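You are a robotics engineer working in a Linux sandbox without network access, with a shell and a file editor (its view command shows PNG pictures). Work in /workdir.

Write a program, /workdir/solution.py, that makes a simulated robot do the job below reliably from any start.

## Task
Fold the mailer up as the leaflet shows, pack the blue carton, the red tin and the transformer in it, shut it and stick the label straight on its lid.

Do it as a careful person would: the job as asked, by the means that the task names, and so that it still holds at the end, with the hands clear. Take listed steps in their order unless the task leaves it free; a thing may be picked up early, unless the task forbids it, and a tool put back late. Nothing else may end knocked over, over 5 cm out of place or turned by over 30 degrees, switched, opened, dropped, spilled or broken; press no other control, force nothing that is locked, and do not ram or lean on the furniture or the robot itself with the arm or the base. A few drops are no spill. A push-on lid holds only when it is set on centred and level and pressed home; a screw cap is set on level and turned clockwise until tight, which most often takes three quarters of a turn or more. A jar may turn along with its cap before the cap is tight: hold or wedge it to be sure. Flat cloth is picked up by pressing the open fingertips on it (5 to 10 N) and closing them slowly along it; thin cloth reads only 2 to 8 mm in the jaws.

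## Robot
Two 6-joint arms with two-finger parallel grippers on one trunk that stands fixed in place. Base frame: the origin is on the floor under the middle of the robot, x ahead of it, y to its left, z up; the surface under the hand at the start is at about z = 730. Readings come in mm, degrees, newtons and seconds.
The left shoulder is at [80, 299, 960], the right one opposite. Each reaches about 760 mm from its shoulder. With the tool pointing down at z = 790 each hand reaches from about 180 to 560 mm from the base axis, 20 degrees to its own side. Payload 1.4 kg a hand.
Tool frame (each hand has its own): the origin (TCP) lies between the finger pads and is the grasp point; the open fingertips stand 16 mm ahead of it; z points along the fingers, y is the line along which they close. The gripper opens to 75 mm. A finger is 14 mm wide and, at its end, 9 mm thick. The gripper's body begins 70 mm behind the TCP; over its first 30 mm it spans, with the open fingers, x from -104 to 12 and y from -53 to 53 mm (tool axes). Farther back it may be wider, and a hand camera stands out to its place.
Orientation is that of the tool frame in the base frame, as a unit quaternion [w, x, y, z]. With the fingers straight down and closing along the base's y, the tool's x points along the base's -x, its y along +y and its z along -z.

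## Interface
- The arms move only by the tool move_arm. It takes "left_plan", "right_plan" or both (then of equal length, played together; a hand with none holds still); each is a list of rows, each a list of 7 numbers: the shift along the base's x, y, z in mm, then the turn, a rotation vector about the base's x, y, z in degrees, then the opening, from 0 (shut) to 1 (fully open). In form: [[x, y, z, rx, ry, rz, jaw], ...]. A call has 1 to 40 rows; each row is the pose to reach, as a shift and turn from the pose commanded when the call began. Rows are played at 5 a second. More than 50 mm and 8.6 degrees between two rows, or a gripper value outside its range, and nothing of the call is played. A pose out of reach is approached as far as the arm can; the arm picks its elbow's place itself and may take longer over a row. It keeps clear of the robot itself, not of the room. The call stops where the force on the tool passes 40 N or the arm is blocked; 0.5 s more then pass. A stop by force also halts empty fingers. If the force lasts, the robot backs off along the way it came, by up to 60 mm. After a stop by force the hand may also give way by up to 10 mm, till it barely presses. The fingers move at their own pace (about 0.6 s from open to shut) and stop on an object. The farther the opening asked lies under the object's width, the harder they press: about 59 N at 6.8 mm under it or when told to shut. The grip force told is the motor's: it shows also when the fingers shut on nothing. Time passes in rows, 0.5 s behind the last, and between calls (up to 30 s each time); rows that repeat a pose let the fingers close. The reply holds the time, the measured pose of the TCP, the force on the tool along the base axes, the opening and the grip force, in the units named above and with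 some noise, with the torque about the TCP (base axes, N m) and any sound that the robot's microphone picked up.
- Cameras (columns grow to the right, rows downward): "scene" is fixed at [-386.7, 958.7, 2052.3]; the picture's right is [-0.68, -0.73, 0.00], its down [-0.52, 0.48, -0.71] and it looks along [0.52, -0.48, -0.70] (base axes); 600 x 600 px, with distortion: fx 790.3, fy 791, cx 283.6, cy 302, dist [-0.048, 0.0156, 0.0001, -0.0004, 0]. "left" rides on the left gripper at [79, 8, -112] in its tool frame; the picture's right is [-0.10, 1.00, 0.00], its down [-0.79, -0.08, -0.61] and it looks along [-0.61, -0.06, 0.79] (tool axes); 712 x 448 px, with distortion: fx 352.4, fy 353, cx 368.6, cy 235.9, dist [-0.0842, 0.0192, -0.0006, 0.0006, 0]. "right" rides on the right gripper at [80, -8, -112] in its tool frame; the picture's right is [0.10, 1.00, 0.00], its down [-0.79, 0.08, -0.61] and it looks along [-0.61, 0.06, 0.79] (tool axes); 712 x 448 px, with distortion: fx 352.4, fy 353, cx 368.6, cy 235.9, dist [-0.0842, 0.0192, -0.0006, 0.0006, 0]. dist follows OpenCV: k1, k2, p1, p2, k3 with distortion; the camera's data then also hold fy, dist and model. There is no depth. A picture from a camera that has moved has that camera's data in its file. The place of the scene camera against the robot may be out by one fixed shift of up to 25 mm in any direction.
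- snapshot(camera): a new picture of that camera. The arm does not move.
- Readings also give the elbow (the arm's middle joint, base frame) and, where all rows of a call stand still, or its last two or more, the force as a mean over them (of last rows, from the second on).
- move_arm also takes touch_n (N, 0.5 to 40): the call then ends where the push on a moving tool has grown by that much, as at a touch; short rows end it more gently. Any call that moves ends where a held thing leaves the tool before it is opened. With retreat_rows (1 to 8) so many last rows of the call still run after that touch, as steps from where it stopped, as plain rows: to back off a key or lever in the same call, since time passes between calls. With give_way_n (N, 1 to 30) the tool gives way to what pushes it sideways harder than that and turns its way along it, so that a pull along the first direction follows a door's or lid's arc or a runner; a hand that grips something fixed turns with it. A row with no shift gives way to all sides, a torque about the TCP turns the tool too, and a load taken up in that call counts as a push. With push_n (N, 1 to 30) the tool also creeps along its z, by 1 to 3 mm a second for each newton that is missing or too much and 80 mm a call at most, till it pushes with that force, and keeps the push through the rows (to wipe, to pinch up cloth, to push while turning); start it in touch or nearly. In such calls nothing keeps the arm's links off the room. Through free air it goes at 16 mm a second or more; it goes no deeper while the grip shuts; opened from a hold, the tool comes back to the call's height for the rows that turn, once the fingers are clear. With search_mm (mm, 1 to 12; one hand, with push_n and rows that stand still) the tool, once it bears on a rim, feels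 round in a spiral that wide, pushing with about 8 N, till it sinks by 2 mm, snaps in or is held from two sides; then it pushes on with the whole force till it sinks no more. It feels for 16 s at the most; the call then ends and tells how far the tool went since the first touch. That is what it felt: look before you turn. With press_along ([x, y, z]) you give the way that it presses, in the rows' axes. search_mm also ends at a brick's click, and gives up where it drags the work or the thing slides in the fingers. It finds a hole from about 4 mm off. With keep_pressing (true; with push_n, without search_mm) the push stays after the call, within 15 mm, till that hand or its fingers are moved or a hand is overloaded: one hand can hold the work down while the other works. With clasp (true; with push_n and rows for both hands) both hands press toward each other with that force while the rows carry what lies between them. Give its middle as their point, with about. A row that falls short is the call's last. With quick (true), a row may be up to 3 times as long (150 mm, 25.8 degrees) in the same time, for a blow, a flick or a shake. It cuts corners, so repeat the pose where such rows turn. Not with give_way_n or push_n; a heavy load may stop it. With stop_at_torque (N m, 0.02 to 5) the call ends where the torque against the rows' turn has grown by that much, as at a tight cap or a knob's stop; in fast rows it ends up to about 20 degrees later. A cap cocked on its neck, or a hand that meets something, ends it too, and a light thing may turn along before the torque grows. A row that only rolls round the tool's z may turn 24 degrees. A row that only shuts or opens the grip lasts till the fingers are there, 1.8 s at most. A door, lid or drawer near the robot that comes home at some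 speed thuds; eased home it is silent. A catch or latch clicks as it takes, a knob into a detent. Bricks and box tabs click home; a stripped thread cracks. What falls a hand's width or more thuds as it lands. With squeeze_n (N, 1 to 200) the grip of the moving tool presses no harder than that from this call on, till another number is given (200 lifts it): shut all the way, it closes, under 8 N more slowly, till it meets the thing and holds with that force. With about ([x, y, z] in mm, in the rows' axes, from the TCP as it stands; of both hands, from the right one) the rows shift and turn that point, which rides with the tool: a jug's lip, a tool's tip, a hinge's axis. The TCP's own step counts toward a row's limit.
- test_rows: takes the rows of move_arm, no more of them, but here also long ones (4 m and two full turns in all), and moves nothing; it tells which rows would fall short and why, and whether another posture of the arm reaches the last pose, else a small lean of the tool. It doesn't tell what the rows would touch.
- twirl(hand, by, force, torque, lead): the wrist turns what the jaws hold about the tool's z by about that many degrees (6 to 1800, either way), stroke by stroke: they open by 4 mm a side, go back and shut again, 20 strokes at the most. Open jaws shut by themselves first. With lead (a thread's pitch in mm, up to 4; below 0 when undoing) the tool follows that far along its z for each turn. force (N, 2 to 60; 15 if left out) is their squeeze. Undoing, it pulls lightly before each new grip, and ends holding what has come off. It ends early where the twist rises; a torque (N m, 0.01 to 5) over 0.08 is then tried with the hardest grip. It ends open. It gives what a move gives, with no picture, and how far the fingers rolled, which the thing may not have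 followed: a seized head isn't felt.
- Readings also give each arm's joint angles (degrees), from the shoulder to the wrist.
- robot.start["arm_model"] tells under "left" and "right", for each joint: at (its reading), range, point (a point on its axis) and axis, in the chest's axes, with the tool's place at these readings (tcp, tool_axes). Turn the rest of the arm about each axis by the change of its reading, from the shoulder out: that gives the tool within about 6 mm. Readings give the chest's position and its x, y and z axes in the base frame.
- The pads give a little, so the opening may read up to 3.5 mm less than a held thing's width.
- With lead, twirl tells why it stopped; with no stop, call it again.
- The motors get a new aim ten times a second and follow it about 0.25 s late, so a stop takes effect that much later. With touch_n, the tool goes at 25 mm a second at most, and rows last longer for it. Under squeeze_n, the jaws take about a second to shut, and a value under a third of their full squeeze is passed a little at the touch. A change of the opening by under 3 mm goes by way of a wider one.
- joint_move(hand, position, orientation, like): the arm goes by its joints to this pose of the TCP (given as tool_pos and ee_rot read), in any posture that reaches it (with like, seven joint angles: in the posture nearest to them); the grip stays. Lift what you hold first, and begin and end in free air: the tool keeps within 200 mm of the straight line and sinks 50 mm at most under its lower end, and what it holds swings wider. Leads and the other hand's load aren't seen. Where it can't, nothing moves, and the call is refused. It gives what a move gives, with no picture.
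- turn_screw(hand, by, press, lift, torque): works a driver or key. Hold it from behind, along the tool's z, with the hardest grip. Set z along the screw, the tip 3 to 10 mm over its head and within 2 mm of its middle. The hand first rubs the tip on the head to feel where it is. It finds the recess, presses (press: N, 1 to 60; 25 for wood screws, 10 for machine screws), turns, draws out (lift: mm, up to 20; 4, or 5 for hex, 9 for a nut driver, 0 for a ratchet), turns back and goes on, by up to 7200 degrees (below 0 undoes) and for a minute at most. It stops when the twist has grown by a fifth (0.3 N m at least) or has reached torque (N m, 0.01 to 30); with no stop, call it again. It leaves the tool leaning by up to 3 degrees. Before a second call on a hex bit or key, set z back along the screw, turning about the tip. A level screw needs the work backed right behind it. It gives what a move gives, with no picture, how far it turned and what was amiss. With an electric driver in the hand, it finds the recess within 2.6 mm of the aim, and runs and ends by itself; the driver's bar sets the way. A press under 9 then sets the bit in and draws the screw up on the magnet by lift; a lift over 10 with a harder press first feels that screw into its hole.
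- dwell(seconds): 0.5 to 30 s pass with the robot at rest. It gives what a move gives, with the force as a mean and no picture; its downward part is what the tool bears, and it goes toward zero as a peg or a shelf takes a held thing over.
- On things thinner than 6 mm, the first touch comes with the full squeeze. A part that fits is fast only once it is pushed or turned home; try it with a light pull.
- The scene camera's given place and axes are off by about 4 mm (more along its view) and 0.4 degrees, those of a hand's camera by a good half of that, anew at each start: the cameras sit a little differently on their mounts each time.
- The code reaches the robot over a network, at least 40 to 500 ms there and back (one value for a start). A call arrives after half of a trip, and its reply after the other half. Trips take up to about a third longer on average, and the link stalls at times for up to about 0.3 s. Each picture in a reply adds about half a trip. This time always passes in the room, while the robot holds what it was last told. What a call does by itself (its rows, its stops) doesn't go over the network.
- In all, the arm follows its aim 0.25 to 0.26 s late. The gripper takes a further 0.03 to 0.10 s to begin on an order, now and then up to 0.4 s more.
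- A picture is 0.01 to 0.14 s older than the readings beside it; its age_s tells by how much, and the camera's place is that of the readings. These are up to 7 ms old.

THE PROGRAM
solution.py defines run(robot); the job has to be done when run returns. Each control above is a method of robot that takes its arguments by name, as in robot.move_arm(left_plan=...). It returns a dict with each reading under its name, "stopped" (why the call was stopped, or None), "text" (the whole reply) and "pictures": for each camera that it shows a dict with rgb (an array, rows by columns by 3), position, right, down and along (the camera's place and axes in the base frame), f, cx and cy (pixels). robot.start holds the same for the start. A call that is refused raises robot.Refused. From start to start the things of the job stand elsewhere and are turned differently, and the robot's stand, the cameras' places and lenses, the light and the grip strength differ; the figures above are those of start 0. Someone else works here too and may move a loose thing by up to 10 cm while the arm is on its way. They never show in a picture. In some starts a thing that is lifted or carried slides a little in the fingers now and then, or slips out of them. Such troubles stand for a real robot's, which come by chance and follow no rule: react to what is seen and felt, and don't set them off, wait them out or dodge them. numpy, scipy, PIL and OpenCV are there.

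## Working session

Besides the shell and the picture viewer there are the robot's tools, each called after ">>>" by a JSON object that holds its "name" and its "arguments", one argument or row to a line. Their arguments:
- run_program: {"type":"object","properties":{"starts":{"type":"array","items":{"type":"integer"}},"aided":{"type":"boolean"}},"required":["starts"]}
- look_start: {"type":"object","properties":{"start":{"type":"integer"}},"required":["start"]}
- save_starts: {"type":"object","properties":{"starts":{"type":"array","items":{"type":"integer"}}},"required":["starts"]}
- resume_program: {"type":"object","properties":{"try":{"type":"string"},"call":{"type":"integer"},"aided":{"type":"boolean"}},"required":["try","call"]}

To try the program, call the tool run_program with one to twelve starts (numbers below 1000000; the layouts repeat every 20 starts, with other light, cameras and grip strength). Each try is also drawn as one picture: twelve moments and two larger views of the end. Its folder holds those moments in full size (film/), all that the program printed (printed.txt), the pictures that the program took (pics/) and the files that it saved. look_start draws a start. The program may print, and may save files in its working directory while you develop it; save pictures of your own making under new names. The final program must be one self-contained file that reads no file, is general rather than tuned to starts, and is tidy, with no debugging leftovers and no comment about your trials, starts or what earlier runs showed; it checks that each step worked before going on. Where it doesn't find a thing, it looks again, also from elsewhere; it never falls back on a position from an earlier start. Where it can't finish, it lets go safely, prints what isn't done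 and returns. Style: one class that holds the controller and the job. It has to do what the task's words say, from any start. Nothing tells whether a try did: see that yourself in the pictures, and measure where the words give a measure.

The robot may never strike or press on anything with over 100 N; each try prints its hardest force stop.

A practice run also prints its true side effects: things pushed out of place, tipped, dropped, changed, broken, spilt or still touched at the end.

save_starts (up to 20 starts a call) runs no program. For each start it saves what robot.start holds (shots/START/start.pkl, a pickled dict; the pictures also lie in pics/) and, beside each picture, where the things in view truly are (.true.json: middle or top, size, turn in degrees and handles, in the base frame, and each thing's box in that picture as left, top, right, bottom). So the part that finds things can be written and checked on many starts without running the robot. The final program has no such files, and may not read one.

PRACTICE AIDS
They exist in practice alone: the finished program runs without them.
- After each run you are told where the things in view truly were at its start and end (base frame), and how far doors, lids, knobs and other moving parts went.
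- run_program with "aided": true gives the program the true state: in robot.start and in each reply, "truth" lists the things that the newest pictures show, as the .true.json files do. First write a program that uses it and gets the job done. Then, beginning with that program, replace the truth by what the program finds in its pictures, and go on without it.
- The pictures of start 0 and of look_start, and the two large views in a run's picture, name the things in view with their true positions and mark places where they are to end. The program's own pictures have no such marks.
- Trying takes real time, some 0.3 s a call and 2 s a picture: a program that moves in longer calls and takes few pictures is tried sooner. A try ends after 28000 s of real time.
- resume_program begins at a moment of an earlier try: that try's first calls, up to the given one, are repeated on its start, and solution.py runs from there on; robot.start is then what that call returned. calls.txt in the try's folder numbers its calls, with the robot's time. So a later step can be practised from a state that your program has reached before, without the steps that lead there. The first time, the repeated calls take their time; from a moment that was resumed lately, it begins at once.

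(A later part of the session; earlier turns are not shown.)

```bash
cd /workdir && sed -n 272,312p src/d_fold.py; cat src/b_core.py
```

```text
        lean, pitch = np.interp(angle, [60, 130], [26, 30]), np.interp(angle, [70, 170], [14, 19])
        rot = self.turn(x=-side * lean) @ self.tilt(-pitch, 0, 0)
        return self.at(point + [0, side * out, 0], rot, gap, (0, -side * (gap / 2 + 3.75), 12), push)

    def curl_side(self, hand):
        """Opens the jaws to straddle the outer wall, and curls the inner wall over."""
        self.go(hand, [self.rolling(hand, 85, 58, gap) for gap in (30, 44, 57)], step=12, hold=1)
        self.go(hand, [self.rolling(hand, 85, 72, 57), self.rolling(hand, 85, 90, 53.9)], step=12)

    def closing(self, hand, curl, lean, depth, clear=1.0, force=2.5):
        """One finger outside the outer wall, the other on the inner wall as it swings down."""
        side, top = SIDE[hand], min(95, curl - 35)
        folds = self.side_folds(hand, 89, top, curl - top)
        point = self.on(hand + " inner", folds, (-12, side * (158.5 + depth), -4.2))
        if curl > 155:
            point[2] = max(point[2], 62.4 + depth * self.cos(curl) + 4.2 * self.sin(curl))
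        span = 94.3 + clear - side * point[1]
        gap = span / self.cos(lean) if lean > 0 else span * self.cos(lean) - (59.8 - point[2]) * self.sin(lean)
        gap = np.clip(gap - 3.75, 0, WIDE)
        return self.at(point, self.turn(x=-side * lean) @ self.tilt(-21, 0, 0), gap, (0, -side * (gap / 2 + 3.75), 12),
                       self.normal(hand + " inner", folds) * [force, 0, force])

    def raise_side(self, hand):
        """Gets a finger under a side and carries it up till its outer wall stands.

        What lies at the side's far edge is nudged aside first."""
        def low(outer, by, out=0.0):
            return self.moved(self.rolling(hand, outer, 40, out=out), [0, 0, -by])

        self.reach(hand, [self.at_edge(hand, y, z)
                          for y, z in ((205, 110), (205, 50), (205, 7), (238, 7), (222, 7))], step=20)
        for _ in range(3):
            if self.crease_side(hand):
                self.go(hand, [low(-6, -10, 22), low(-6, 8, 22), low(-6, 8, 11)])
                self.go(hand, [low(0, 8, 3), low(8, 6), low(18, 4), low(32, 2)]
                        + [self.rolling(hand, *angles)
                           for angles in ((46, 40), (60, 40), (75, 40), (84, 44), (85, 55, 18))], step=12)
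                views = [self.look(h) for h in HANDS]
                if self.support(views, self.side_folds(hand, 83, 40, 15), self.side_folds(hand, 10, 20, 5)) > 0:
                    return
            self.go(hand, [self.moved(self.here(hand), [0, 20 * SIDE[hand], 50]),

class Packer:
    """The controller of both arms and the job."""

    class Failed(Exception):
        """A step of the job could not be done."""

    def __init__(self, robot):
        self.robot = robot
        self.state = robot.start
        self.chest = np.array(robot.start["chest position"], float)
        self.model = {h: self.read_model(robot.start["arm_model"][h]) for h in HANDS}
        self.error = {h: np.zeros(21) for h in HANDS}
        self.command = {h: self.read_pose(h) for h in HANDS}
        self.jaw = dict.fromkeys(HANDS, WIDE)
        self.goal = dict.fromkeys(HANDS)
        self.drifted = False
        self.clicked = False
        self.balance = {h: self.white_balance(robot.start["pictures"][h]["rgb"]) for h in HANDS} | {"scene": np.ones(3)}
        self.goods = {}
        self.marks = self.outline_marks()
        self.box = np.zeros(3)
        self.home = np.zeros(3)
        self.bench = 374.0
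        self.folds = dict.fromkeys(PANELS, 0.0)

    # ---- geometry

    @staticmethod
    def sin(angle):
        return np.sin(np.radians(angle))

    @staticmethod
    def cos(angle):
        return np.cos(np.radians(angle))

    @staticmethod
    def unit(v):
        v = np.asarray(v, float)
        return v / (np.linalg.norm(v, axis=-1, keepdims=True) + 1e-12)

    @staticmethod
    def about(axis, radians):
        x, y, z = axis
        k = np.array([[0, -z, y], [z, 0, -x], [-y, x, 0]])
        return np.eye(3) + np.sin(radians) * k + (1 - np.cos(radians)) * k @ k

    def turn(self, x=0.0, y=0.0, z=0.0):
        return self.about(self.unit([x, y, z]), np.radians(np.linalg.norm([x, y, z])))

    @staticmethod
    def turn_between(a, b):
        """The rotation vector that takes orientation a to b."""
        return Rotation.from_matrix(b @ a.T).as_rotvec(degrees=True)

    def tilt(self, pitch, lean, yaw):
        """The tool pointing down, turned by yaw, then its rear end leant toward +y and pitched toward +x."""
        return self.turn(y=pitch) @ self.turn(x=-lean) @ self.turn(z=yaw) @ DOWN

    def blend(self, start, end, share):
        return self.turn(*(np.clip(share, 0, 1) * self.turn_between(start, end))) @ start

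    # ---- the mailer's shape

    def frames(self, folds):
        """Each panel's turn and shift in the mailer's frame."""
        frames = {"floor": (np.eye(3), np.zeros(3))}
        for name, panel in PANELS.items():
            if panel.parent:
                rot, shift = frames[panel.parent]
                fold = self.about(panel.axis, np.radians(folds.get(name, 0)))
                pivot = np.array([*panel.pivot, CARD / 2])
                frames[name] = rot @ fold, rot @ (pivot - fold @ pivot) + shift
        return frames

    def on(self, panel, folds, point, lying="floor"):
        """Where a point of the flat blank is at these folds, with one panel lying on the board."""
        frames = self.frames(folds)
        (rot, shift), (base, origin) = frames[panel], frames[lying]
        return (rot @ point + shift - origin) @ base

    def normal(self, panel, folds):
        """The direction in which a panel folds on."""
        return self.frames(folds)[panel][0][:, 2]

    def placed(self, points, box=None):
        """Points of the mailer's frame in the room."""
        x, y, yaw = self.box if box is None else box
        return np.asarray(points, float) @ self.turn(z=yaw).T + [x, y, BOARD_Z]

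    def local(self, points):
        """Points of the room in the mailer's frame."""
        return (points - self.placed([0, 0, 0])) @ self.turn(z=self.box[2])

    # ---- the arms' kinematics

    def read_model(self, model):
        return dict(
            at=np.radians(model["at"])[JOINTS], range=np.radians(model["range"])[JOINTS],
            point=np.array(model["point"])[JOINTS] + self.chest,
            axis=self.unit(np.array(model["axis"])[JOINTS]), tcp=np.array(model["tcp"]) + self.chest,
            axes=Rotation.from_matrix(np.array(model["tool_axes"]).T).as_matrix())

    def read_pose(self, hand):
        w, x, y, z = self.state[hand + "_ee_rot"]
        return np.array(self.state[hand + "_tool_pos"], float), Rotation.from_quat([x, y, z, w]).as_matrix()

    def chain(self, hand, q):
        """The tool's pose and each joint's point and axis at these angles."""
        model = self.model[hand]
        rot, shift, points, axes = np.eye(3), np.zeros(3), [], []
        for point, axis, angle in zip(model["point"], model["axis"], q - model["at"]):
            point, axis = rot @ point + shift, rot @ axis
            step = self.about(axis, angle)
            rot, shift = step @ rot, step @ (shift - point) + point
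            points.append(point)
            axes.append(axis)
        return rot @ model["tcp"] + shift, rot @ model["axes"], np.array(points), np.array(axes)

    def limits(self, hand, margin):
        return self.model[hand]["range"] + np.radians([margin, -margin])

    def solve(self, hand, pos, rot, q, offset=0.0, margin=0.0):
        """Joint angles for a pose, searched from q, and what is left of the error."""
        limits = self.limits(hand, margin)
        for _ in range(60):
            p, r, points, axes = self.chain(hand, q + offset)
            miss = np.r_[pos - p, np.radians(self.turn_between(r, rot)) * 200]
            if np.linalg.norm(miss) < 0.03:
                break
            jac = np.vstack([np.cross(axes, p - points).T, 200 * axes.T])
            free = ~(((q <= limits[:, 0]) & (jac.T @ miss < 0)) | ((q >= limits[:, 1]) & (jac.T @ miss > 0)))
            jac = jac * free
            step = np.linalg.solve(jac.T @ jac + 25 * np.eye(6), jac.T @ miss)
            q = np.clip(q + step * 0.3 / max(0.3, np.abs(step).max()), limits[:, 0], limits[:, 1])
        return q, np.linalg.norm(miss)

    def joints(self, hand):
        q = np.radians(self.state[hand + "_joint angles"])[JOINTS]
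        return self.solve(hand, *self.read_pose(hand), q)[0]

    def true_pose(self, hand, q, error=None):
        """Where the tool really is at these joint readings.

        The error holds the joints' offsets, the shift and lean of the arm's base, the shift and turn
        of the camera on its mount, and the shift of the fingertips."""
        error = self.error[hand] if error is None else error
        pos, rot = self.chain(hand, q + np.radians(error[:6]))[:2]
        base, lean = self.model[hand]["point"][0], self.turn(*error[9:12])
        return lean @ (pos + rot @ error[18:21] - base) + base + error[6:9], lean @ rot

    def true_joints(self, hand, pos, rot, q):
        """The joint readings at which the tool really has this pose, and the miss."""
        error = self.error[hand]
        base, lean = self.model[hand]["point"][0], self.turn(*error[9:12])
        pos = lean.T @ (pos - rot @ error[18:21] - base - error[6:9]) + base
        return self.solve(hand, pos, lean.T @ rot, q, np.radians(error[:6]), margin=1.5)

    def pose(self, hand):
        return self.true_pose(hand, self.joints(hand))

    def aim(self, hand):
        """The true pose that the hand is now commanded to."""
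        return self.true_pose(hand, self.solve(hand, *self.command[hand], self.joints(hand))[0])

    def fingertip(self, hand, on_tool=(0, 0, TIP)):
        """Where a point of the tool is, in the mailer's frame."""
        pos, rot = self.pose(hand)
        return self.local(pos + rot @ on_tool)

    def posture(self, hand, pos, rot):
        """The joint readings for a pose and how far they stay from their ends; below zero where it is out of reach."""
        q, miss = self.true_joints(hand, pos, rot, self.model[hand]["at"])
        limits = self.model[hand]["range"]
        slack = np.degrees(np.r_[q - limits[:, 0], limits[:, 1] - q, q[2] - np.radians(21)]).min()
        return q, slack if miss < 0.5 else -5 - miss

    def width(self, hand):
        return self.state[hand + "_width"]

    # ---- motion

    def at(self, point, rot, jaw=0.0, on_tool=(0, 0, TIP), push=(0, 0, 0)):
        """The waypoint that puts a point of the tool at a point of the mailer's frame, pushing as told."""
        yaw = self.turn(z=self.box[2])
        return Waypoint(self.placed(point) - yaw @ rot @ on_tool, yaw @ rot, jaw, yaw @ push)

    @staticmethod
    def moved(waypoint, shift=(0, 0, 0), back=0.0):
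        """The waypoint shifted in the room and drawn back along the fingers."""
        return waypoint._replace(pos=waypoint.pos + shift - back * waypoint.rot[:, 2])

    def go(self, hand, path, **options):
        self.move({hand: path}, **options)

    def both(self, path_of, **options):
        self.move({hand: path_of(hand) for hand in HANDS}, **options)

    def move(self, paths, step=35.0, hold=0, **options):
        """Takes one hand or both through lists of waypoints, and then holds still for some rows."""
        last = {h: self.goal[h] or Waypoint(*self.aim(h), self.jaw[h]) for h in paths}
        joints = {h: self.joints(h) for h in paths}
        rows = []
        for k in range(max(map(len, paths.values()))):
            goal = {h: Waypoint(*path[min(k, len(path) - 1)]) for h, path in paths.items()}
            swings = {h: self.swing(h, last[h], goal[h], joints[h]) for h in paths}
            count = int(np.ceil(max(max(
                np.linalg.norm(goal[h].pos - last[h].pos) / step, swings[h][0] / 7,
                np.linalg.norm(goal[h].push - last[h].push) / 4, 0.5) for h in paths)))
            for share in np.arange(1, count + 1) / count:
                row = {}
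                for h in paths:
                    pos = last[h].pos + share * (goal[h].pos - last[h].pos)
                    push = last[h].push + share * (goal[h].push - last[h].push)
                    joints[h], miss = self.true_joints(h, pos, swings[h][1](share), joints[h])
                    if miss > 40:
                        raise self.Failed(f"the {h} hand cannot reach {np.round(pos)}")
                    row[h] = Waypoint(*self.chain(h, self.braced(h, joints[h], push))[:2], goal[h].jaw)
                rows.append(row)
            last = goal
        self.goal.update(last)
        self.play(rows + rows[-1:] * hold, **options)

    def swing(self, hand, start, goal, q):
        """How far the tool turns between two waypoints, and its orientation on the way.

        A wide turn follows the joints, so that the wrist takes the way round that it can."""
        turn = np.linalg.norm(self.turn_between(start.rot, goal.rot))
        if turn < 60:
            return turn, lambda share: self.blend(start.rot, goal.rot, share)
        end = self.posture(hand, goal.pos, goal.rot)[0]

        def between(share):
            return self.true_pose(hand, q + share * (end - q))[1] if share < 1 else goal.rot

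        return 10 * max(np.linalg.norm(self.turn_between(between(k / 10), between((k + 1) / 10)))
                        for k in range(10)), between

    def braced(self, hand, q, push):
        """The joint command under which the soft joints stay at q while the fingertips push."""
        pos, rot, points, axes = self.chain(hand, q)
        q = q + np.cross(axes, pos + TIP * rot[:, 2] - points) @ push / 1000 / STIFFNESS
        return np.clip(q, *self.limits(hand, 1.0).T)

    def spaced(self, rows):
        """The rows, with more between them where a step would be longer than the robot takes."""
        last, spaced = {h: Waypoint(*self.command[h], 0) for h in HANDS}, []
        for row in rows:
            count = int(max(max(np.linalg.norm(w.pos - last[h].pos) / 48,
                                np.linalg.norm(self.turn_between(last[h].rot, w.rot)) / 8.4)
                            for h, w in row.items())) + 1
            spaced += [{h: Waypoint(last[h].pos + share * (w.pos - last[h].pos),
                                    self.blend(last[h].rot, w.rot, share), w.jaw)
                        for h, w in row.items()} for share in np.arange(1, count + 1) / count]
            last.update(row)
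        return spaced

    def play(self, rows, **options):
        """Plays rows of commanded poses.

        It goes on where card leaving the jaws, a slight shortfall or one jolt cuts a call."""
        cuts = 0
        while rows:
            rows = self.spaced(rows)
            part = rows[:40]
            self.state = self.robot.move_arm(**options, **{
                h + "_plan": [[float(v) for v in (*(row[h].pos - self.command[h][0]),
                                                  *self.turn_between(self.command[h][1], row[h].rot),
                                                  row[h].jaw / WIDE)]
                              for row in part] for h in part[0]})
            text, stopped = self.state["text"], self.state["stopped"]
            self.clicked |= "click" in text
            short = re.search(r"short by ([\d.]+) mm", text)
            if not stopped and not short:
                for h, last in part[-1].items():
                    self.command[h], self.jaw[h] = last[:2], last.jaw
                rows = rows[40:]
                continue
            named = re.search(r"row (\d+)", text)
            cut = min(int(named[1]), len(part)) - 1 if named else len(part) - 1
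            for h, last in part[cut].items():
                self.command[h], self.jaw[h] = last[:2], last.jaw
            reset = [h for h in HANDS if stopped or f"{h} hand out of reach" in text]
            rows = [{**{h: Waypoint(*self.command[h], self.jaw[h]) for h in reset}, **row} for row in rows[cut:]]
            self.command.update({h: self.read_pose(h) for h in reset})
            harmless = "left the tool" in stopped if stopped else float(short[1]) < 15
            self.drifted, cuts = True, cuts + (1 if harmless else 5)
            if cuts > 8 or not (harmless or stopped):
                self.goal = dict.fromkeys(HANDS)
                raise self.Failed(stopped or "a pose was out of reach")
            rows = rows[1:] if short else rows

    def wait(self, seconds):
        self.state = self.robot.dwell(seconds=seconds)
        self.clicked |= "click" in self.state["text"]

    def resync(self):
        """After a stop, tells the robot anew which poses its free hands are commanded to."""
        for hand in HANDS * self.drifted:
            pos, rot = self.command[hand]
            try:
                self.state = self.robot.joint_move(
                    hand=hand, position=pos.tolist(),
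                    orientation=np.roll(Rotation.from_matrix(rot).as_quat(), 1).tolist(),
                    like=self.state[hand + "_joint angles"])
            except self.robot.Refused:
                return
        self.drifted = False

    def settle(self, hand, goal, tolerance=0.6, tries=3):
        """Goes to a waypoint in free air, takes out what the soft joints leave of the way, and tells how much."""
        self.go(hand, [goal], hold=1)
        for _ in range(tries):
            now, aim = self.pose(hand), self.aim(hand)
            if np.linalg.norm(goal.pos - now[0]) < tolerance:
                break
            self.go(hand, [(aim[0] + 0.8 * (goal.pos - now[0]), aim[1], goal.jaw)], hold=1)
        return self.aim(hand)[0] - goal.pos

    def here(self, hand, jaw=None):
        return Waypoint(*self.pose(hand), self.jaw[hand] if jaw is None else jaw)

    def parked(self, hand):
        return Waypoint(np.array([270.0, SIDE[hand] * 330 + 30, 1000.0]), DOWN, self.jaw[hand])

    def via(self, hand, rot, jaw=0.0):
        """The way to a new orientation: a wide turn is made upright and well beside the mailer."""
        def upright(r):
            return self.about(self.unit(np.cross(r[:, 2], [0, 0, -1])), np.arccos(np.clip(-r[2, 2], -1, 1))) @ r

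        now, then = upright(self.aim(hand)[1]), upright(rot)
        if np.linalg.norm(self.turn_between(now, then)) < 50:
            return []
        beside = self.placed([0, SIDE[hand] * 245, 165])
        return [Waypoint(beside, now, jaw), Waypoint(beside, then, jaw)]

    def reach(self, hand, path, **options):
        self.go(hand, self.via(hand, path[0].rot, path[0].jaw) + path, **options)

    # ---- keeping clear

    def obstacles(self, but=None, margin=5.0):
        """The furniture, the mailer's panels and the goods as boxes: orientations, middles and half sizes.

        The lid gets a margin, since a push so high up tips the mailer over."""
        boxes = [(self.turn(z=self.home[2]), self.placed(np.add(low, high) / 2, self.home), np.subtract(high, low) / 2)
                 for low, high in FURNITURE]
        edge = [self.home[0], self.home[1] + self.bench, BOARD_Z]
        boxes += [(np.eye(3), np.mean(ends, 0), np.ptp(ends, 0) / 2) for ends in (SHELF, *np.add(BENCH, edge))]
        for name, (rot, shift) in self.frames(self.folds).items():
            low, high = np.min(PANELS[name].outline, 0), np.max(PANELS[name].outline, 0)
            extra = margin * ("lid" in (name, PANELS[name].parent))
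            half = np.r_[(high - low) / 2, 0 if name == "floor" else CARD] + extra
            boxes.append((self.turn(z=self.box[2]) @ rot,
                          self.placed(rot @ [*(low + high) / 2, CARD / 2] + shift), half))
        boxes += [(self.attitude(pose), pose[:3], GOODS[name].half_size)
                  for name, pose in self.goods.items() if name != but]
        return [np.array(column) for column in zip(*boxes)]

    @staticmethod
    def gap(spheres, boxes):
        rots, middles, halves = boxes
        out = np.abs(np.einsum("sbi,bij->sbj", spheres[:, None, :3] - middles, rots)) - halves
        return np.min(np.linalg.norm(np.maximum(out, 0), axis=2) + np.minimum(out.max(2), 0) - spheres[:, 3:])

    def room(self, hand, waypoint, boxes, load=0.0):
        """The least of the hand's distance to the boxes and of what its joints have left."""
        pos, rot, jaw = waypoint[:3]
        own = np.vstack([*((FINGER + [0, jaw / 2, 0, 0]) * [1, side, 1, 1] for side in (1, -1)), HAND, [*GRIP, load]])
        room = self.gap(np.c_[own[:, :3] @ rot.T + pos, own[:, 3]], boxes)
        if room < -8:
            return room
        q, slack = self.posture(hand, pos, rot)
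        tcp, axes, points, _ = self.chain(hand, q + np.radians(self.error[hand][:6]))
        motor = pos + rot @ WRIST + np.outer([1.2, 2], points[4] - tcp - axes @ WRIST)
        return min(room, self.gap(np.c_[motor, [36, 36]], boxes), slack + 1)

    @staticmethod
    def best(choices, room_of, enough=4.0):
        """The first choice with enough room, or else the roomiest."""
        tried = []
        for choice in choices:
            tried.append((room_of(choice), choice))
            if tried[-1][0] >= enough:
                break
        return max(tried, key=lambda pair: pair[0])

    def travel(self, hand, goal, holding=None, **options):
        """Goes to a waypoint by the clearest of a few ways: straight, round the mailer's side, or over the top."""
        start, boxes = Waypoint(*self.aim(hand), goal.jaw), self.obstacles(holding, margin=12)

        def aside(waypoint):
            x, y, z = self.local(waypoint.pos)
            return waypoint._replace(pos=self.placed([x, SIDE[hand] * max(SIDE[hand] * y, 250), max(z, 120)]))

        def above(waypoint, z):
            return self.moved(waypoint, [0, 0, max(0, BOARD_Z + z - waypoint.pos[2])])

        def room_of(way):
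            rooms = []
            for a, b in zip([start] + way, way + [goal]):
                turn, between = self.swing(hand, a, b, self.posture(hand, a.pos, a.rot)[0])
                count = int(max(np.linalg.norm(b.pos - a.pos) / 15, turn / 6)) + 1
                rooms += [self.room(hand, (a.pos + share * (b.pos - a.pos), between(share), goal.jaw), boxes, 34)
                          for share in np.arange(1, count + 1) / count]
            return -np.linalg.norm(np.minimum(np.subtract(rooms[:-1], 4), 0), ord=4)

        middle = Waypoint((start.pos + goal.pos) / 2, self.blend(start.rot, goal.rot, 0.5), goal.jaw)
        ways = [[], [aside(middle)], [aside(start)], [aside(goal)], [aside(start), aside(goal)],
                [aside(start)._replace(rot=goal.rot), aside(goal)], [aside(start), aside(goal)._replace(rot=start.rot)],
                *([above(start, z), above(goal, z)] for z in (170, 220, 280))]
        way = self.best(ways, room_of, enough=-2)[1]
        self.go(hand, [corner for corner in way for _ in range(3)] + [goal], **options)
```

View /workdir/runs/117_start82/film.png

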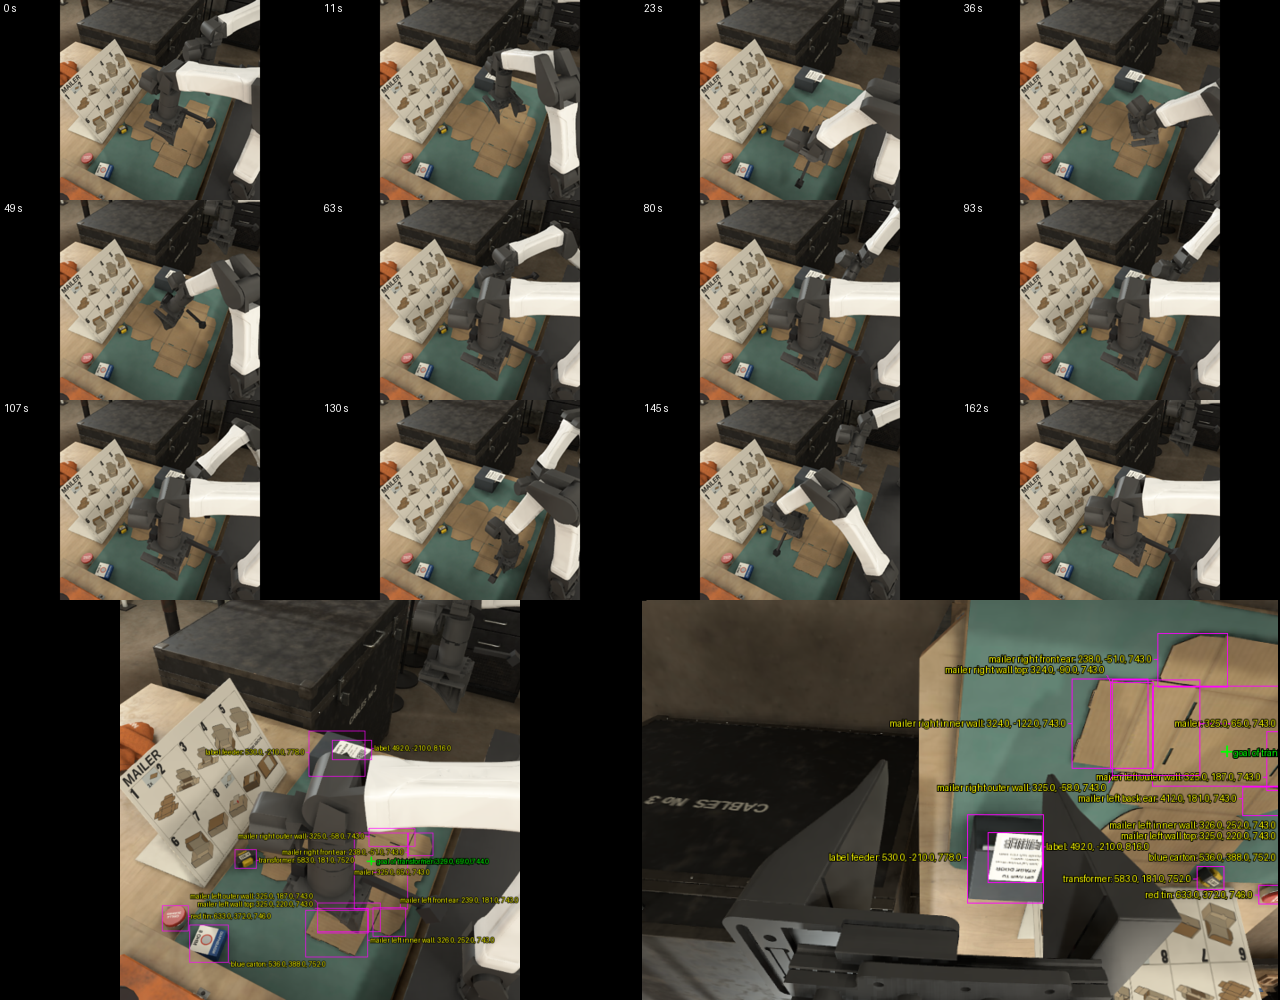

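View /workdir/runs/117_start97/film.png

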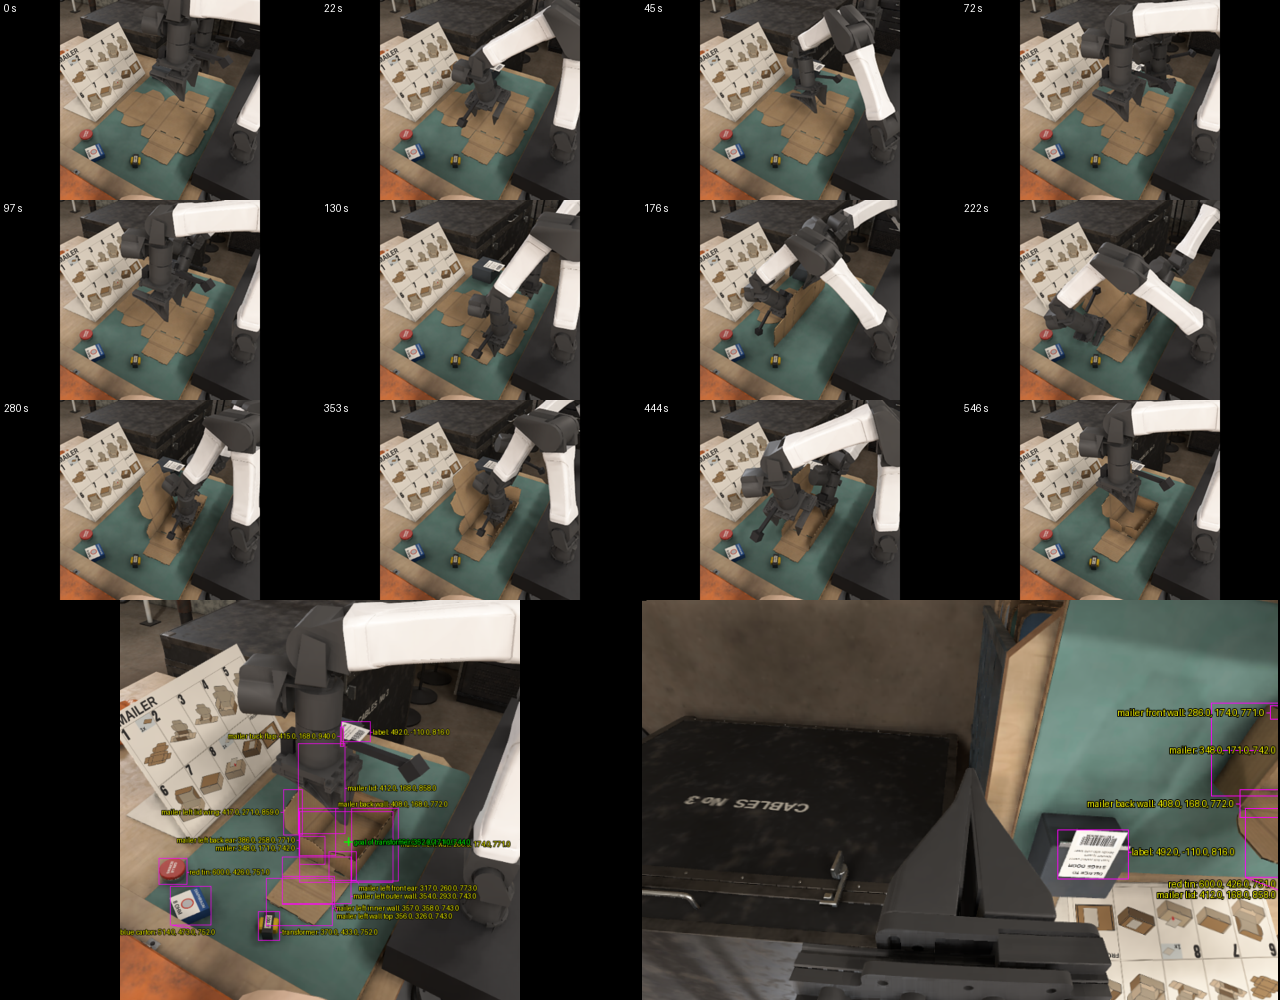

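```bash
cd /workdir && cat dev/x_all.py | head -120; cat dev/mk.sh; cat dev/flt.sh; sh dev/mk.sh dev/x_all.py
```

```text
def main(robot):
    Dev(robot).work()
#!/bin/bash
# mk.sh [experiment files]: builds solution.py from src/ (+ dev wrapper when files are given)
cd /workdir; cat src/[a-e]_*.py > dev/packer.py
if [ $# -gt 0 ]; then cat dev/packer.py dev/wrap.py "$@" > solution.py; else cp dev/packer.py solution.py; fi; python3 -m py_compile solution.py
grep -v "look l\|look r" | sed -E 's/ (blue|red |tran)\([^)]*\)//g'
```

>>> {"name": "run_program", "arguments": {
  "starts": [82,97],
  "aided": true
}}

```text
start 82: the program ran to its end; ended at 144 s after 115 calls; force stops 0; side effects: spares box back is still touched; picture: runs/118_start82/film.png
truly, at the start (base frame, mm): mailer middle [324.0, 65.0, 742.0], turned -90.0 degrees; blue carton middle [536.0, 388.0, 752.0], turned 103.0 degrees; mailer inside top [328.0, 65.0, 744.0], turned -90.0 degrees; red tin middle [633.0, 372.0, 746.0], turned 26.0 degrees; transformer middle [583.0, 181.0, 752.0], turned -119.0 degrees; label middle [492.0, -210.0, 816.0], turned -90.0 degrees; mailer right front ear middle [237.0, -51.0, 742.0], turned to -0.0 degrees (shut 90.0, open 0.0); mailer left inner wall middle [324.0, 252.0, 742.0], turned to -0.0 degrees (shut 90.0, open 0.0); mailer left wall top middle [324.0, 220.0, 742.0], turned to -0.0 degrees (shut 90.0, open 0.0); mailer right outer wall middle [324.0, -58.0, 742.0], turned to 0.0 degrees (shut 90.0, open 0.0); mailer left outer wall middle [324.0, 187.0, 742.0], turned to 0.0 degrees (shut 90.0, open 0.0); mailer right wall top middle [324.0, -90.0, 742.0], turned to -0.0 degrees (shut 90.0, open 0.0); mailer right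 inner wall middle [324.0, -122.0, 742.0], turned to -0.0 degrees (shut 90.0, open 0.0); mailer left front ear middle [237.0, 181.0, 742.0], turned to -0.0 degrees (shut 90.0, open 0.0); mailer front wall middle [236.0, 65.0, 742.0], turned to 0.0 degrees (shut 90.0, open 0.0); mailer left back ear middle [411.0, 181.0, 742.0], turned to 0.0 degrees (shut 90.0, open 0.0)
truly, at the end (base frame, mm): mailer middle [326.0, 65.0, 743.0], turned -90.0 degrees; blue carton middle [536.0, 388.0, 752.0], turned 103.0 degrees; mailer inside top [330.0, 65.0, 744.0], turned -90.0 degrees; red tin middle [633.0, 372.0, 746.0], turned 26.0 degrees; transformer middle [583.0, 181.0, 752.0], turned -119.0 degrees; label middle [492.0, -210.0, 816.0], turned -90.0 degrees; mailer left back ear middle [412.0, 181.0, 743.0], turned to 0.1 degrees (shut 90.0, open 0.0); mailer front wall middle [238.0, 64.0, 743.0], turned to -0.0 degrees (shut 90.0, open 0.0); mailer back wall middle [414.0, 65.0, 742.0], turned to -0.0 degrees (shut 90.0, open 0.0); packing board middle [394.0, 65.0, 735.0], turned -90.0 degrees; mailer left lid wing middle [501.0, 169.0, 743.0], turned to 0.1 degrees (shut 90.0, open 0.0); mailer left outer wall middle [325.0, 187.0, 743.0], turned to 0.0 degrees (shut 90.0, open 0.0); mailer left front ear middle [239.0, 181.0, 743.0], turned to 0.0 degrees (shut 90.0, open 0.0); mailer lid middle [500.0, 66.0, 742.0], turned to 0.1 degrees (shut 90.0, open 0.0); mailer left wall top middle [325.0, 220.0, 743.0], turned to -0.0 degrees (shut 90.0, open 0.0); mailer right front ear middle [240.0, -52.0, 743.0], turned to 0.0 degrees (shut 90.0, open 0.0)
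truly, parts that move: mailer right front ear turns from 90 (shut) to 0 (open) degrees: -0 at the start, -0 to -0 on the way, 0 at the end; mailer left inner wall turns from 90 (shut) to 0 (open) degrees: -0 at the start, -0 to -0 on the way, -0 at the end; mailer left wall top turns from 90 (shut) to 0 (open) degrees: -0 at the start, -0 to -0 on the way, -0 at the end; mailer right outer wall turns from 90 (shut) to 0 (open) degrees: 0 at the start, 0 to 0 on the way, 0 at the end; mailer left outer wall turns from 90 (shut) to 0 (open) degrees: 0 at the start, 0 to 0 on the way, 0 at the end; mailer right wall top turns from 90 (shut) to 0 (open) degrees: -0 at the start, -0 to -0 on the way, -0 at the end; mailer right inner wall turns from 90 (shut) to 0 (open) degrees: -0 at the start, -0 to -0 on the way, 0 at the end; mailer left front ear turns from 90 (shut) to 0 (open) degrees: -0 at the start, -0 to -0 on the way, 0 at the end

start 97: the program ran to its end; ended at 1076 s after 483 calls; force stops 0; side effects: none; picture: runs/118_start97/film.png
truly, at the start (base frame, mm): mailer middle [324.0, 165.0, 742.0], turned -90.0 degrees; blue carton middle [514.0, 473.0, 752.0], turned 150.0 degrees; mailer inside top [328.0, 165.0, 744.0], turned -90.0 degrees; red tin middle [600.0, 426.0, 751.0], turned 117.0 degrees; transformer middle [370.0, 425.0, 752.0], turned 119.0 degrees; label middle [492.0, -110.0, 816.0], turned -90.0 degrees; mailer right wall top middle [324.0, 10.0, 742.0], turned to -0.0 degrees (shut 90.0, open 0.0); mailer right front ear middle [237.0, 49.0, 742.0], turned to -0.0 degrees (shut 90.0, open 0.0); mailer right outer wall middle [324.0, 42.0, 742.0], turned to 0.0 degrees (shut 90.0, open 0.0); mailer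 right inner wall middle [324.0, -22.0, 742.0], turned to -0.0 degrees (shut 90.0, open 0.0); mailer right back ear middle [411.0, 49.0, 742.0], turned to 0.0 degrees (shut 90.0, open 0.0); mailer front wall middle [236.0, 165.0, 742.0], turned to 0.0 degrees (shut 90.0, open 0.0); mailer left front ear middle [237.0, 281.0, 742.0], turned to -0.0 degrees (shut 90.0, open 0.0); packing board middle [394.0, 165.0, 735.0], turned -90.0 degrees; mailer back wall middle [412.0, 165.0, 742.0], turned to -0.0 degrees (shut 90.0, open 0.0); mailer left outer wall middle [324.0, 287.0, 742.0], turned to 0.0 degrees (shut 90.0, open 0.0)
truly, at the end (base frame, mm): mailer middle [359.0, 168.0, 742.0], turned -88.0 degrees; label middle [357.0, 150.0, 800.0], turned -88.0 degrees; mailer left wall top middle [356.0, 258.0, 800.0], turned to 91.1 degrees (shut 90.0, open 0.0); mailer left front ear middle [320.0, 257.0, 772.0], turned to 89.5 degrees (shut 90.0, open 0.0); mailer left outer wall middle [356.0, 261.0, 772.0], turned to 89.5 degrees (shut 90.0, open 0.0); mailer left lid wing middle [356.0, 250.0, 777.0], turned to 89.5 degrees (shut 90.0, open 0.0); mailer lid middle [359.0, 168.0, 798.0], turned to 91.0 degrees (shut 90.0, open 0.0); mailer front wall middle [297.0, 166.0, 771.0], turned to 84.9 degrees (shut 90.0, open 0.0); mailer tuck flap middle [302.0, 166.0, 770.0], turned to 88.5 degrees (shut 90.0, open 0.0); mailer back wall middle [417.0, 170.0, 772.0], turned to 91.3 degrees (shut 90.0, open 0.0); packing board middle [394.0, 165.0, 735.0], turned -90.0 degrees; mailer right wall top middle [362.0, 78.0, 801.0], turned to 88.0 degrees (shut 90.0, open 0.0); mailer right lid wing middle [361.0, 87.0, 777.0], turned to 92.1 degrees (shut 90.0, open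 0.0); mailer right front ear middle [326.0, 76.0, 772.0], turned to 89.5 degrees (shut 90.0, open 0.0); mailer right inner wall middle [362.0, 81.0, 772.0], turned to 91.3 degrees (shut 90.0, open 0.0); mailer right outer wall middle [362.0, 74.0, 772.0], turned to 89.5 degrees (shut 90.0, open 0.0)
truly, parts that move: mailer right wall top turns from 90 (shut) to 0 (open) degrees: -0 at the start, -0 to 94.3 on the way, 88 at the end; mailer right front ear turns from 90 (shut) to 0 (open) degrees: -0 at the start, -9.5 to 163.2 on the way, 89.5 at the end; mailer right outer wall turns from 90 (shut) to 0 (open) degrees: 0 at the start, 0 to 90.5 on the way, 89.5 at the end; mailer right inner wall turns from 90 (shut) to 0 (open) degrees: -0 at the start, -0 to 110.3 on the way, 91.3 at the end; mailer right back ear turns from 90 (shut) to 0 (open) degrees: 0 at the start, -0.7 to 157.5 on the way, 89.5 at the end; mailer front wall turns from 90 (shut) to 0 (open) degrees: 0 at the start, 0 to 140.9 on the way, 84.9 at the end; mailer left front ear turns from 90 (shut) to 0 (open) degrees: -0 at the start, -9.5 to 164.9 on the way, 89.5 at the end; mailer back wall turns from 90 (shut) to 0 (open) degrees: -0 at the start, -0 to 134.6 on the way, 91.3 at the end
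```

```bash
cd /workdir && sh dev/mk.sh && cmp solution.py dev/solution_117.py && echo "final restored"; cat runs/118_start82/log.txt | sh dev/flt.sh | cut -c1-260 | tail -45; cat runs/118_start82/printed.txt | tail
```

```text
final restored
== step 0 finding the mailer call 0 clock 0 real 0
#1 calibrate:3 M(324,65,742) y0 t0 l e(1,0,0) F(-0,0,-2) w75.2 r e(-2,2,-1) F(-1,1,-1) w75.0
  fit 14 [0.7 1.  1.2 0.7 1.  0.5 0.4 0.5 0.5 0.7 0.7 0.7 1.  0.7] [-0.9  0.9 -2.5] [-2.3  2.1  0.2]
  fit 22 [0.7 1.  1.2 0.7 1.  0.5 0.5 0.5 0.5 0.7 0.7 0.8 1.2 1.5 1.  1.4 0.5 0.6 0.4 0.7 0.6 0.7] [-0.9  0.9 -2.5] [-0.8  0.2 -5.4]
  calibrated [331.9  62.8  -0.3] offs [ 7.9 -2.2 -0.3]
== step 1 the front wall call 92 clock 112 real 189
#93 make_room:9 l e(-1,-0,-1) F(-0,0,1) w0.1 r e(1,3,-1) F(-0,0,1) w0.0
#94 feel_board:2 l e(-0,-1,0) F(-0,-0,1) w0.1
#95 feel_board:4 l e(-1,-1,-0) F(-0,1,2) w0.1
#96 feel_board:4 l e(-1,-1,-1) F(1,-1,7) w0.1
#97 feel_board:2 r e(1,2,-1) F(-0,-0,1) w0.0
#98 feel_board:4 r e(1,1,-2) F(-0,-1,1) w0.0
#99 feel_board:4 r e(0,1,-2) F(0,0,2) w0.0
#100 feel_board:4 r e(1,1,-3) F(-2,-0,10) w0.0
#101 make_room:11 M(326,65,742) y0 t0 l e(-0,1,2) F(1,1,-2) w0.1 r e(-0,-2,2) F(1,-0,-2) w0.0
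#102 locate:3 l e(0,-2,-2) F(-2,-1,-1) w74.8 r e(1,-1,4) F(-0,1,-1) w74.6
  located [333.4  62.1   0.1] err [-0.6 -0.8  0.3] n 403 
  located [333.4  62.1   0.1] err [-0.6 -0.8  0.3] n 403 
#109 hold_down:8 M(326,65,743) y0 t0 l e(1,-3,1) F(1,-0,18) w0.0
#110 hold_down:14 l e(1,-3,0) F(2,2,19) w0.0
#111 lift_floor:15 r e(4,-2,-1) F(0,-1,1) w74.6
   ! #112 right SHORT: row 1 (row 1: the arm would meet the robot's body; short by 19.0 mm and 0.0 degrees)
#112 feel_board:2 r e(0,0,0) F(0,-0,1) w74.6
FAILED Failed('a pose was out of reach') play:388 < move:320 < move:1877 < go:292 < feel_board:958 < lift_floor:1011
real 246 s
```

```bash
cd /workdir && cat dev/wrap.py | head -150; cat src/a_head.py
```

```text
# ======== development wrapper
import pickle, os, sys, time, traceback
np.set_printoptions(precision=1, suppress=True, linewidth=170)
SHORT = {'front wall':'F','back wall':'B','lid':'lid','tuck flap':'flap','left lid wing':'wL','right lid wing':'wR',
 'left front ear':'eFL','right front ear':'eFR','left back ear':'eBL','right back ear':'eBR',
 'left outer wall':'oL','left wall top':'tL','left inner wall':'iL','right outer wall':'oR','right wall top':'tR','right inner wall':'iR'}
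SHORT = {'mailer '+k:v for k,v in SHORT.items()}
class Count:
    def __init__(s, r): s.r = r; s.n = 0; s.start = r.start; s.Refused = r.Refused; s.T={}; s.now={}; s.note(r.start)
    def note(s,r):
        s.now={t['name']:t for t in r.get('truth',[])}; s.T.update(s.now)
    def __getattr__(s, k):
        f = getattr(s.r, k)
        def g(**kw):
            s.n += 1
            r = f(**kw); s.note(r)
            if k != 'snapshot':
                extra = [l for l in r['text'].split('\n') if l and not l.startswith(('clock', 'left_', 'right_', 'chest', 'left joints', 'right joints', 'stops so far')) and 'stops so far' not in l]
                if extra: log('   ! #%d' % s.n, ' | '.join(extra).replace('hand out of reach, approached as far as the arm can','SHORT').replace('; the commanded pose is now the measured one','')[:220])
            return r
        return g
LOG=[None]
def log(*a):
    if LOG[0] is None: LOG[0]=open('log.txt','w')
    print(*a,file=LOG[0],flush=True)
def caller():
    f=sys._getframe(2)
    while f.f_code.co_name in('go','both','reach','move','settle','<lambda>','wait','look','<listcomp>','travel','peek'): f=f.f_back
    return '%s:%d'%(f.f_code.co_name,f.f_lineno-f.f_code.co_firstlineno)
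class Dev(Packer):
    def __init__(s,robot,path=None):
        c=Count(robot)
        if path: c.start={**c.start,'pictures':{h:{'rgb':np.ones((9,9,3))+np.arange(9)[:,None,None]} for h in HANDS}}
        super().__init__(c); s.seen={}; s.offs=np.zeros(3); s.lastm=None; s.k=0
        if path:
            s.__dict__.update(pickle.load(open(path,'rb'))); s.robot.n=s.ncalls; s.robot.T={**s.T,**s.robot.T}
            s.goal={h:g and Waypoint(*g) for h,g in s.goal.items()}
    def save(s):
        s.wait(.5); s.ncalls=s.robot.n; s.T=s.robot.T; s.clock=s.state['clock']
        D={k:v for k,v in s.__dict__.items() if k not in('robot','state','marks')}; D['goal']={h:g and tuple(g) for h,g in s.goal.items()}
        pickle.dump(D,open('step%d.pkl'%s.k,'wb'))
    def true_box(s):
        m=s.robot.T.get('mailer'); return np.array([*m['centre'][:2],m['yaw']+90.])+s.offs if m else None
    def status(s,tag,hands=()):
        T=s.robot.now; t='#%d %s'%(s.robot.n,tag)
        if 'mailer' in T:
            m=(*np.array(T['mailer']['centre']).astype(int).tolist(),T['mailer']['yaw']+90,T['mailer']['tilt'])
            if m!=s.lastm: t+=' M(%d,%d,%d) y%g t%g'%m
            s.lastm=m
        for k,v in SHORT.items():
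            if k in T and abs(T[k]['now']-s.seen.get(v,0))>=.9: s.seen[v]=T[k]['now']; t+=' %s=%.3g'%(v,T[k]['now'])
        for k in (*GOODS,'label'):
            if k in T:
                c=(*np.array(T[k]['centre']).astype(int).tolist(),T[k]['yaw'],T[k]['tilt'])
                if k in s.seen and np.abs(np.subtract(c,s.seen[k])).max()>1: t+=' %s(%d,%d,%d y%d t%d)'%(k[:4],*c)
                s.seen[k]=c
        for h in hands:
            g=s.goal[h]; p,R=s.pose(h); e=(g.pos+16*g.rot[:,2]-p-16*R[:,2])@s.turn(z=s.box[2]) if g else np.zeros(3)
            t+=' %s e(%.0f,%.0f,%.0f) F(%.0f,%.0f,%.0f) w%.1f'%(h[0],*e,*s.state[h+'_wrist_force'],s.width(h))
        log(t)
    def move(s,paths,**o):
        c=caller()
        try: super().move(paths,**o)
        finally:
            if c[:5]!='study': s.status(c,paths)
    def wait(s,seconds):
        c=caller(); super().wait(seconds)
        if seconds>.5: s.status(c)
    def look(s,cam):
        c=caller(); n=s.robot.n; v=super().look(cam)
        if s.robot.n>n+3: log('  unsteady',c,(s.robot.n-n+1)//2)
        if c[:5]!='study' or getattr(s,'keep_all',0):
            D={k:x for k,x in v.items() if k not in('redness','brownness','warmth','card','blue','red','yellow','grey','white')}; D['rgb']=np.clip(v['rgb'],0,255).astype(np.uint8)
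            D.update(truth=s.robot.now,T=dict(s.robot.T),box=s.box,folds=dict(s.folds),offs=s.offs,caller=c,home=s.home)
            os.makedirs('views',exist_ok=True); pickle.dump(D,open('views/%03d_%s.pkl'%(s.robot.n,cam),'wb'))
            s.status('look '+cam)
        return v
    def fit_arms(s,views):
        r=super().fit_arms(views)
        if len(views)>12: log('  fit',len(views),r,s.error['left'][18:],s.error['right'][18:])
        return r
    def calibrate(s):
        super().calibrate(); t=s.true_box()
        if t is not None: s.offs=s.box-t; log('  calibrated',s.box,'offs',s.offs)
    def fit_mailer(s,views,box,loose):
        b,f,n=super().fit_mailer(views,box,loose); t=s.true_box()
        log('  located',b,'err',None if t is None else b-t,'n',n,' '.join('%s %.0f'%(k,f[k]) for k in loose))
        return b,f,n
    def support(s,views,folds,rather_than):
        v=super().support(views,folds,rather_than); log('  support %.2f against'%v,rather_than); return v
    def fit_thing(s,views,parts,pose,*a,**k):
        x,q=super().fit_thing(views,parts,pose,*a,**k); name=next((n for n,g in GOODS.items() if g.parts is parts),'label'); t=s.robot.T.get(name)
        log('  fit',name[:4],s.local(x[:3]),x[3:],'q %.2f'%q,*(('err',x[:3]-t['centre']-[*s.offs[:2],0],'%.0f'%((x[3]-t['yaw']+45)%90-45)) if t else ()))
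        return x,q
    def see_bench(s,v): super().see_bench(v); log('  bench',s.bench,'abs %.0f'%(s.bench+s.home[1]-s.offs[1]))
    def best(s,ch,f,enough=4.):
        ch=list(ch); r,c=Packer.best(ch,f,enough); who=sys._getframe(1).f_code.co_name; i=[x is c for x in ch].index(True)
        if who=='pick': log('  grasp h%d p%d%s r%.0f #%d'%((np.degrees(np.arctan2(c[0][1,0],c[0][0,0]))+s.goods[sys._getframe(1).f_locals['name']][3]+180)%360-180,c[1],' roll'*(c[4]>1),r,i))
        elif r<enough or who=='travel' and i>0: log('  %s #%d r%.0f'%(who,i,r))
        return r,c
    def work(s,last=99):
        steps=s.steps()
        while s.k<min(last,len(steps)):
            log('== step',s.k,steps[s.k][0],'call',s.robot.n,'clock %.0f'%s.state['clock'],'real %.0f'%(time.time()-T0))
            steps[s.k][1](); s.k+=1; s.save()
        if s.k==len(steps): s.both(lambda h:[s.parked(h)]); log('DONE clock',s.state['clock'])
T0=time.time()
def run(robot):
    try: main(robot)
    except Exception as e:
        log('FAILED',repr(e),' < '.join('%s:%d'%(f.name,f.lineno) for f in traceback.extract_tb(e.__traceback__)[::-1][:6]))
        if not isinstance(e,Packer.Failed): log(traceback.format_exc()[-600:])
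        for c in('scene',*HANDS): robot.snapshot(camera=c)
    log('real %.0f s'%(time.time()-T0))
"""Folds a roll-end mailer, packs three goods in it, shuts it and sticks the label on its lid.

Lengths are in mm, angles in degrees, forces in N. The mailer's frame has its origin under the middle
of the floor panel, x toward the lid and y to the left. A fold angle is 0 where the card lies flat.
"""
import re
from collections import namedtuple
from contextlib import suppress
from functools import partial
from itertools import product

import cv2
import numpy as np
from scipy.optimize import least_squares
from scipy.spatial.transform import Rotation

Waypoint = namedtuple("Waypoint", "pos rot jaw push", defaults=[np.zeros(3)])
Panel = namedtuple("Panel", "parent pivot axis outline")
Part = namedtuple("Part", "colour layer corners")
Good = namedtuple("Good", "parts half_size slot pitches offset")
Grasp = namedtuple("Grasp", "turn pitch width jaw height")

HANDS = ("left", "right")
SIDE = {"left": 1, "right": -1}
OTHER = {"left": "right", "right": "left"}
JOINTS = [0, 1, 3, 4, 5, 6]
STIFFNESS = np.array([290, 300, 320, 16, 15.5, 9])
DOWN = np.diag([-1.0, 1.0, -1.0])
WIDE = 75.0
TIP = 16.0
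FINGERTIPS = np.array([[5.3, -39.5, 15.2], [5.3, 39.5, 15.2]])
# Spheres (x, y, z, radius) in the tool's frame: one finger, counted from its pad, and the rest of the hand.
FINGER_SHAPE = (12, 7, 4), (3, 15, 4.5), (-7, 25, 6), (-22, 40, 8), (-38, 55, 9.5), (-54, 100, 12)
FINGER = np.array([(x, r, z, r) for z, back, r in FINGER_SHAPE
                   for x in np.linspace(r - back, 7 - r, int((7 + back) / r / 2) + 1)])
HAND = np.array([*product((-84, -46, -8), (-33, 0, 33), [-86], [25]),
                 *product((-98, -46, 6), (-47, 47), (-76, -94), [6]),
                 (-44, 0, -125, 34), (-44, 0, -166, 34), (25, 0, -104, 12), (55, 0, -113, 12), (88, 0, -127, 21)])
WRIST = np.array([-44, 0, -166])

BOARD_Z = 741.0
CARD = 2.6
NEAREST = 340.0
EAR = [(62, 90), (115.5, 90), (113.5, 120), (99.5, 146), (66, 146), (62, 142)]
WING = [(119, 82), (226.2, 82), (208.1, 131.8), (168, 131.8), (151.3, 122.6), (137.3, 112.6), (128.2, 103.9), (122, 94)]
PANELS = {
    "floor": Panel(None, None, None, [(-59, -93), (59, -93), (59, 93), (-59, 93)]),
    "front": Panel("floor", (-59, 0), (0, 1, 0), [(-117.5, -90), (-59, -90), (-59, 90), (-117.5, 90)]),
    "back": Panel("floor", (59, 0), (0, -1, 0), [(59, -90), (117.5, -90), (117.5, 90), (59, 90)]),
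    "lid": Panel("back", (117.5, 0), (0, -1, 0), [(117.5, -82), (232, -82), (232, 82), (117.5, 82)]),
    "flap": Panel("lid", (232, 0), (0, -1, 0), [
        (232, -78), (265, -78), (274, -75), (281, -69), (284, -60),
        (284, 60), (281, 69), (274, 75), (265, 78), (232, 78)]),
    **{f"{hand} {name}": Panel(parent.format(hand), (0, side * outline[0][1]),
                               (side, 0, 0), np.multiply(outline, [1, side]))
       for hand, side in SIDE.items() for name, parent, outline in (
           ("front ear", "front", np.multiply(EAR, [-1, 1])),
           ("back ear", "back", EAR),
           ("wing", "lid", WING),
           ("outer", "floor", [(-60.5, 93), (60.5, 93), (60.5, 151.5), (-60.5, 151.5)]),
           ("top", "{} outer", [(-56.7, 151.5), (56.7, 151.5), (56.4, 158.5), (-56.4, 158.5)]),
           ("inner", "{} top", [(-56.4, 158.5), (56.4, 158.5), (53.7, 215.6), (-53.7, 215.6)]))}}

# For each ear: the jaws' opening and the finger's place along the blank at first, and the tool's pitch, lean and yaw
# at -8, 40, 90 and 150 degrees of its sweep.
EAR_SWEEP = {
    "right back ear": (70, 71, ((15, -61, 69), (-18, -58, 51), (-27, -47, 87), (-26, -49, 90))),
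    "right front ear": (34, 71, ((-16, -48, 86), (-18, -52, 90), (-3, -52, 80), (5, -52, 76))),
    "left back ear": (50, 82, ((12, 21, 84), (15, 27, 86), (-10, 32, 82), (-30, 35, 70))),
    "left front ear": (34, 71, ((-17, 32, 76), (-20, 33, 82), (-10, 35, 86), (1, 36, 87)))}

# Boxes with a margin around the flat mailer: the board, the table, the label feeder and the leaning leaflet.
FURNITURE = [((-500, -400, -50), (290, 400, -3)),
             ((-500, -400, -50), (600, 400, -12)),
             ((140, -341, 0), (272, -209, 80)),
             *(((295 + 0.7 * z, -335, -11), (560, 150, z + 20)) for z in range(0, 241, 30))]
# The bench on the left and what stands on it, with y counted from its edge.
BENCH = [((-500, -2, 83), (330, 500, 128)), ((-500, 21, -50), (330, 500, 90)), ((-400, 54, 0), (310, 500, 150)),
         ((-400, 99, 0), (310, 500, 450))]
SHELF = (-500, -900, 780), (178, 900, 885)

# Each good: its looks, half its size, its place in the mailer, the tool's pitches there,
# and how far behind its middle it is held.
GOODS = {
    "blue carton": Good([Part("blue", 0, list(product((-28, 28), (-28, 28), (-11, 11)))),
                         Part("grey", 1, list(product((-27, 27), (-27, 11), [11])))],
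                        (28, 28, 11), (24, 33), (36, 45), 8),
    "red tin": Good([Part("red", 0, [(25 * np.cos(a), 25 * np.sin(a), z)
                                     for a in np.arange(0, 6.28, 0.26) for z in (4, 10)])],
                    (25, 25, 10), (28, -35), (41, 47), 0),
    "transformer": Good([Part("yellow", 0, list(product((-13, 13), (8, 16.5), (-8, 8)))),
                         Part("yellow", 0, list(product((-13, 13), (-16.5, -8), (-8, 8)))),
                         Part("grey", 0, list(product((-22, 22), (-8, 8), (-11, 11))))],
                        (22, 17, 11), (-21, -14), (17, 21), 0)}
GRIP = np.array([0, 0, 13.0])
LABEL = [Part("white", 0, list(product((-45, 45), (-35, 35), [0])))]
LABEL_AT = (2, -18)
```

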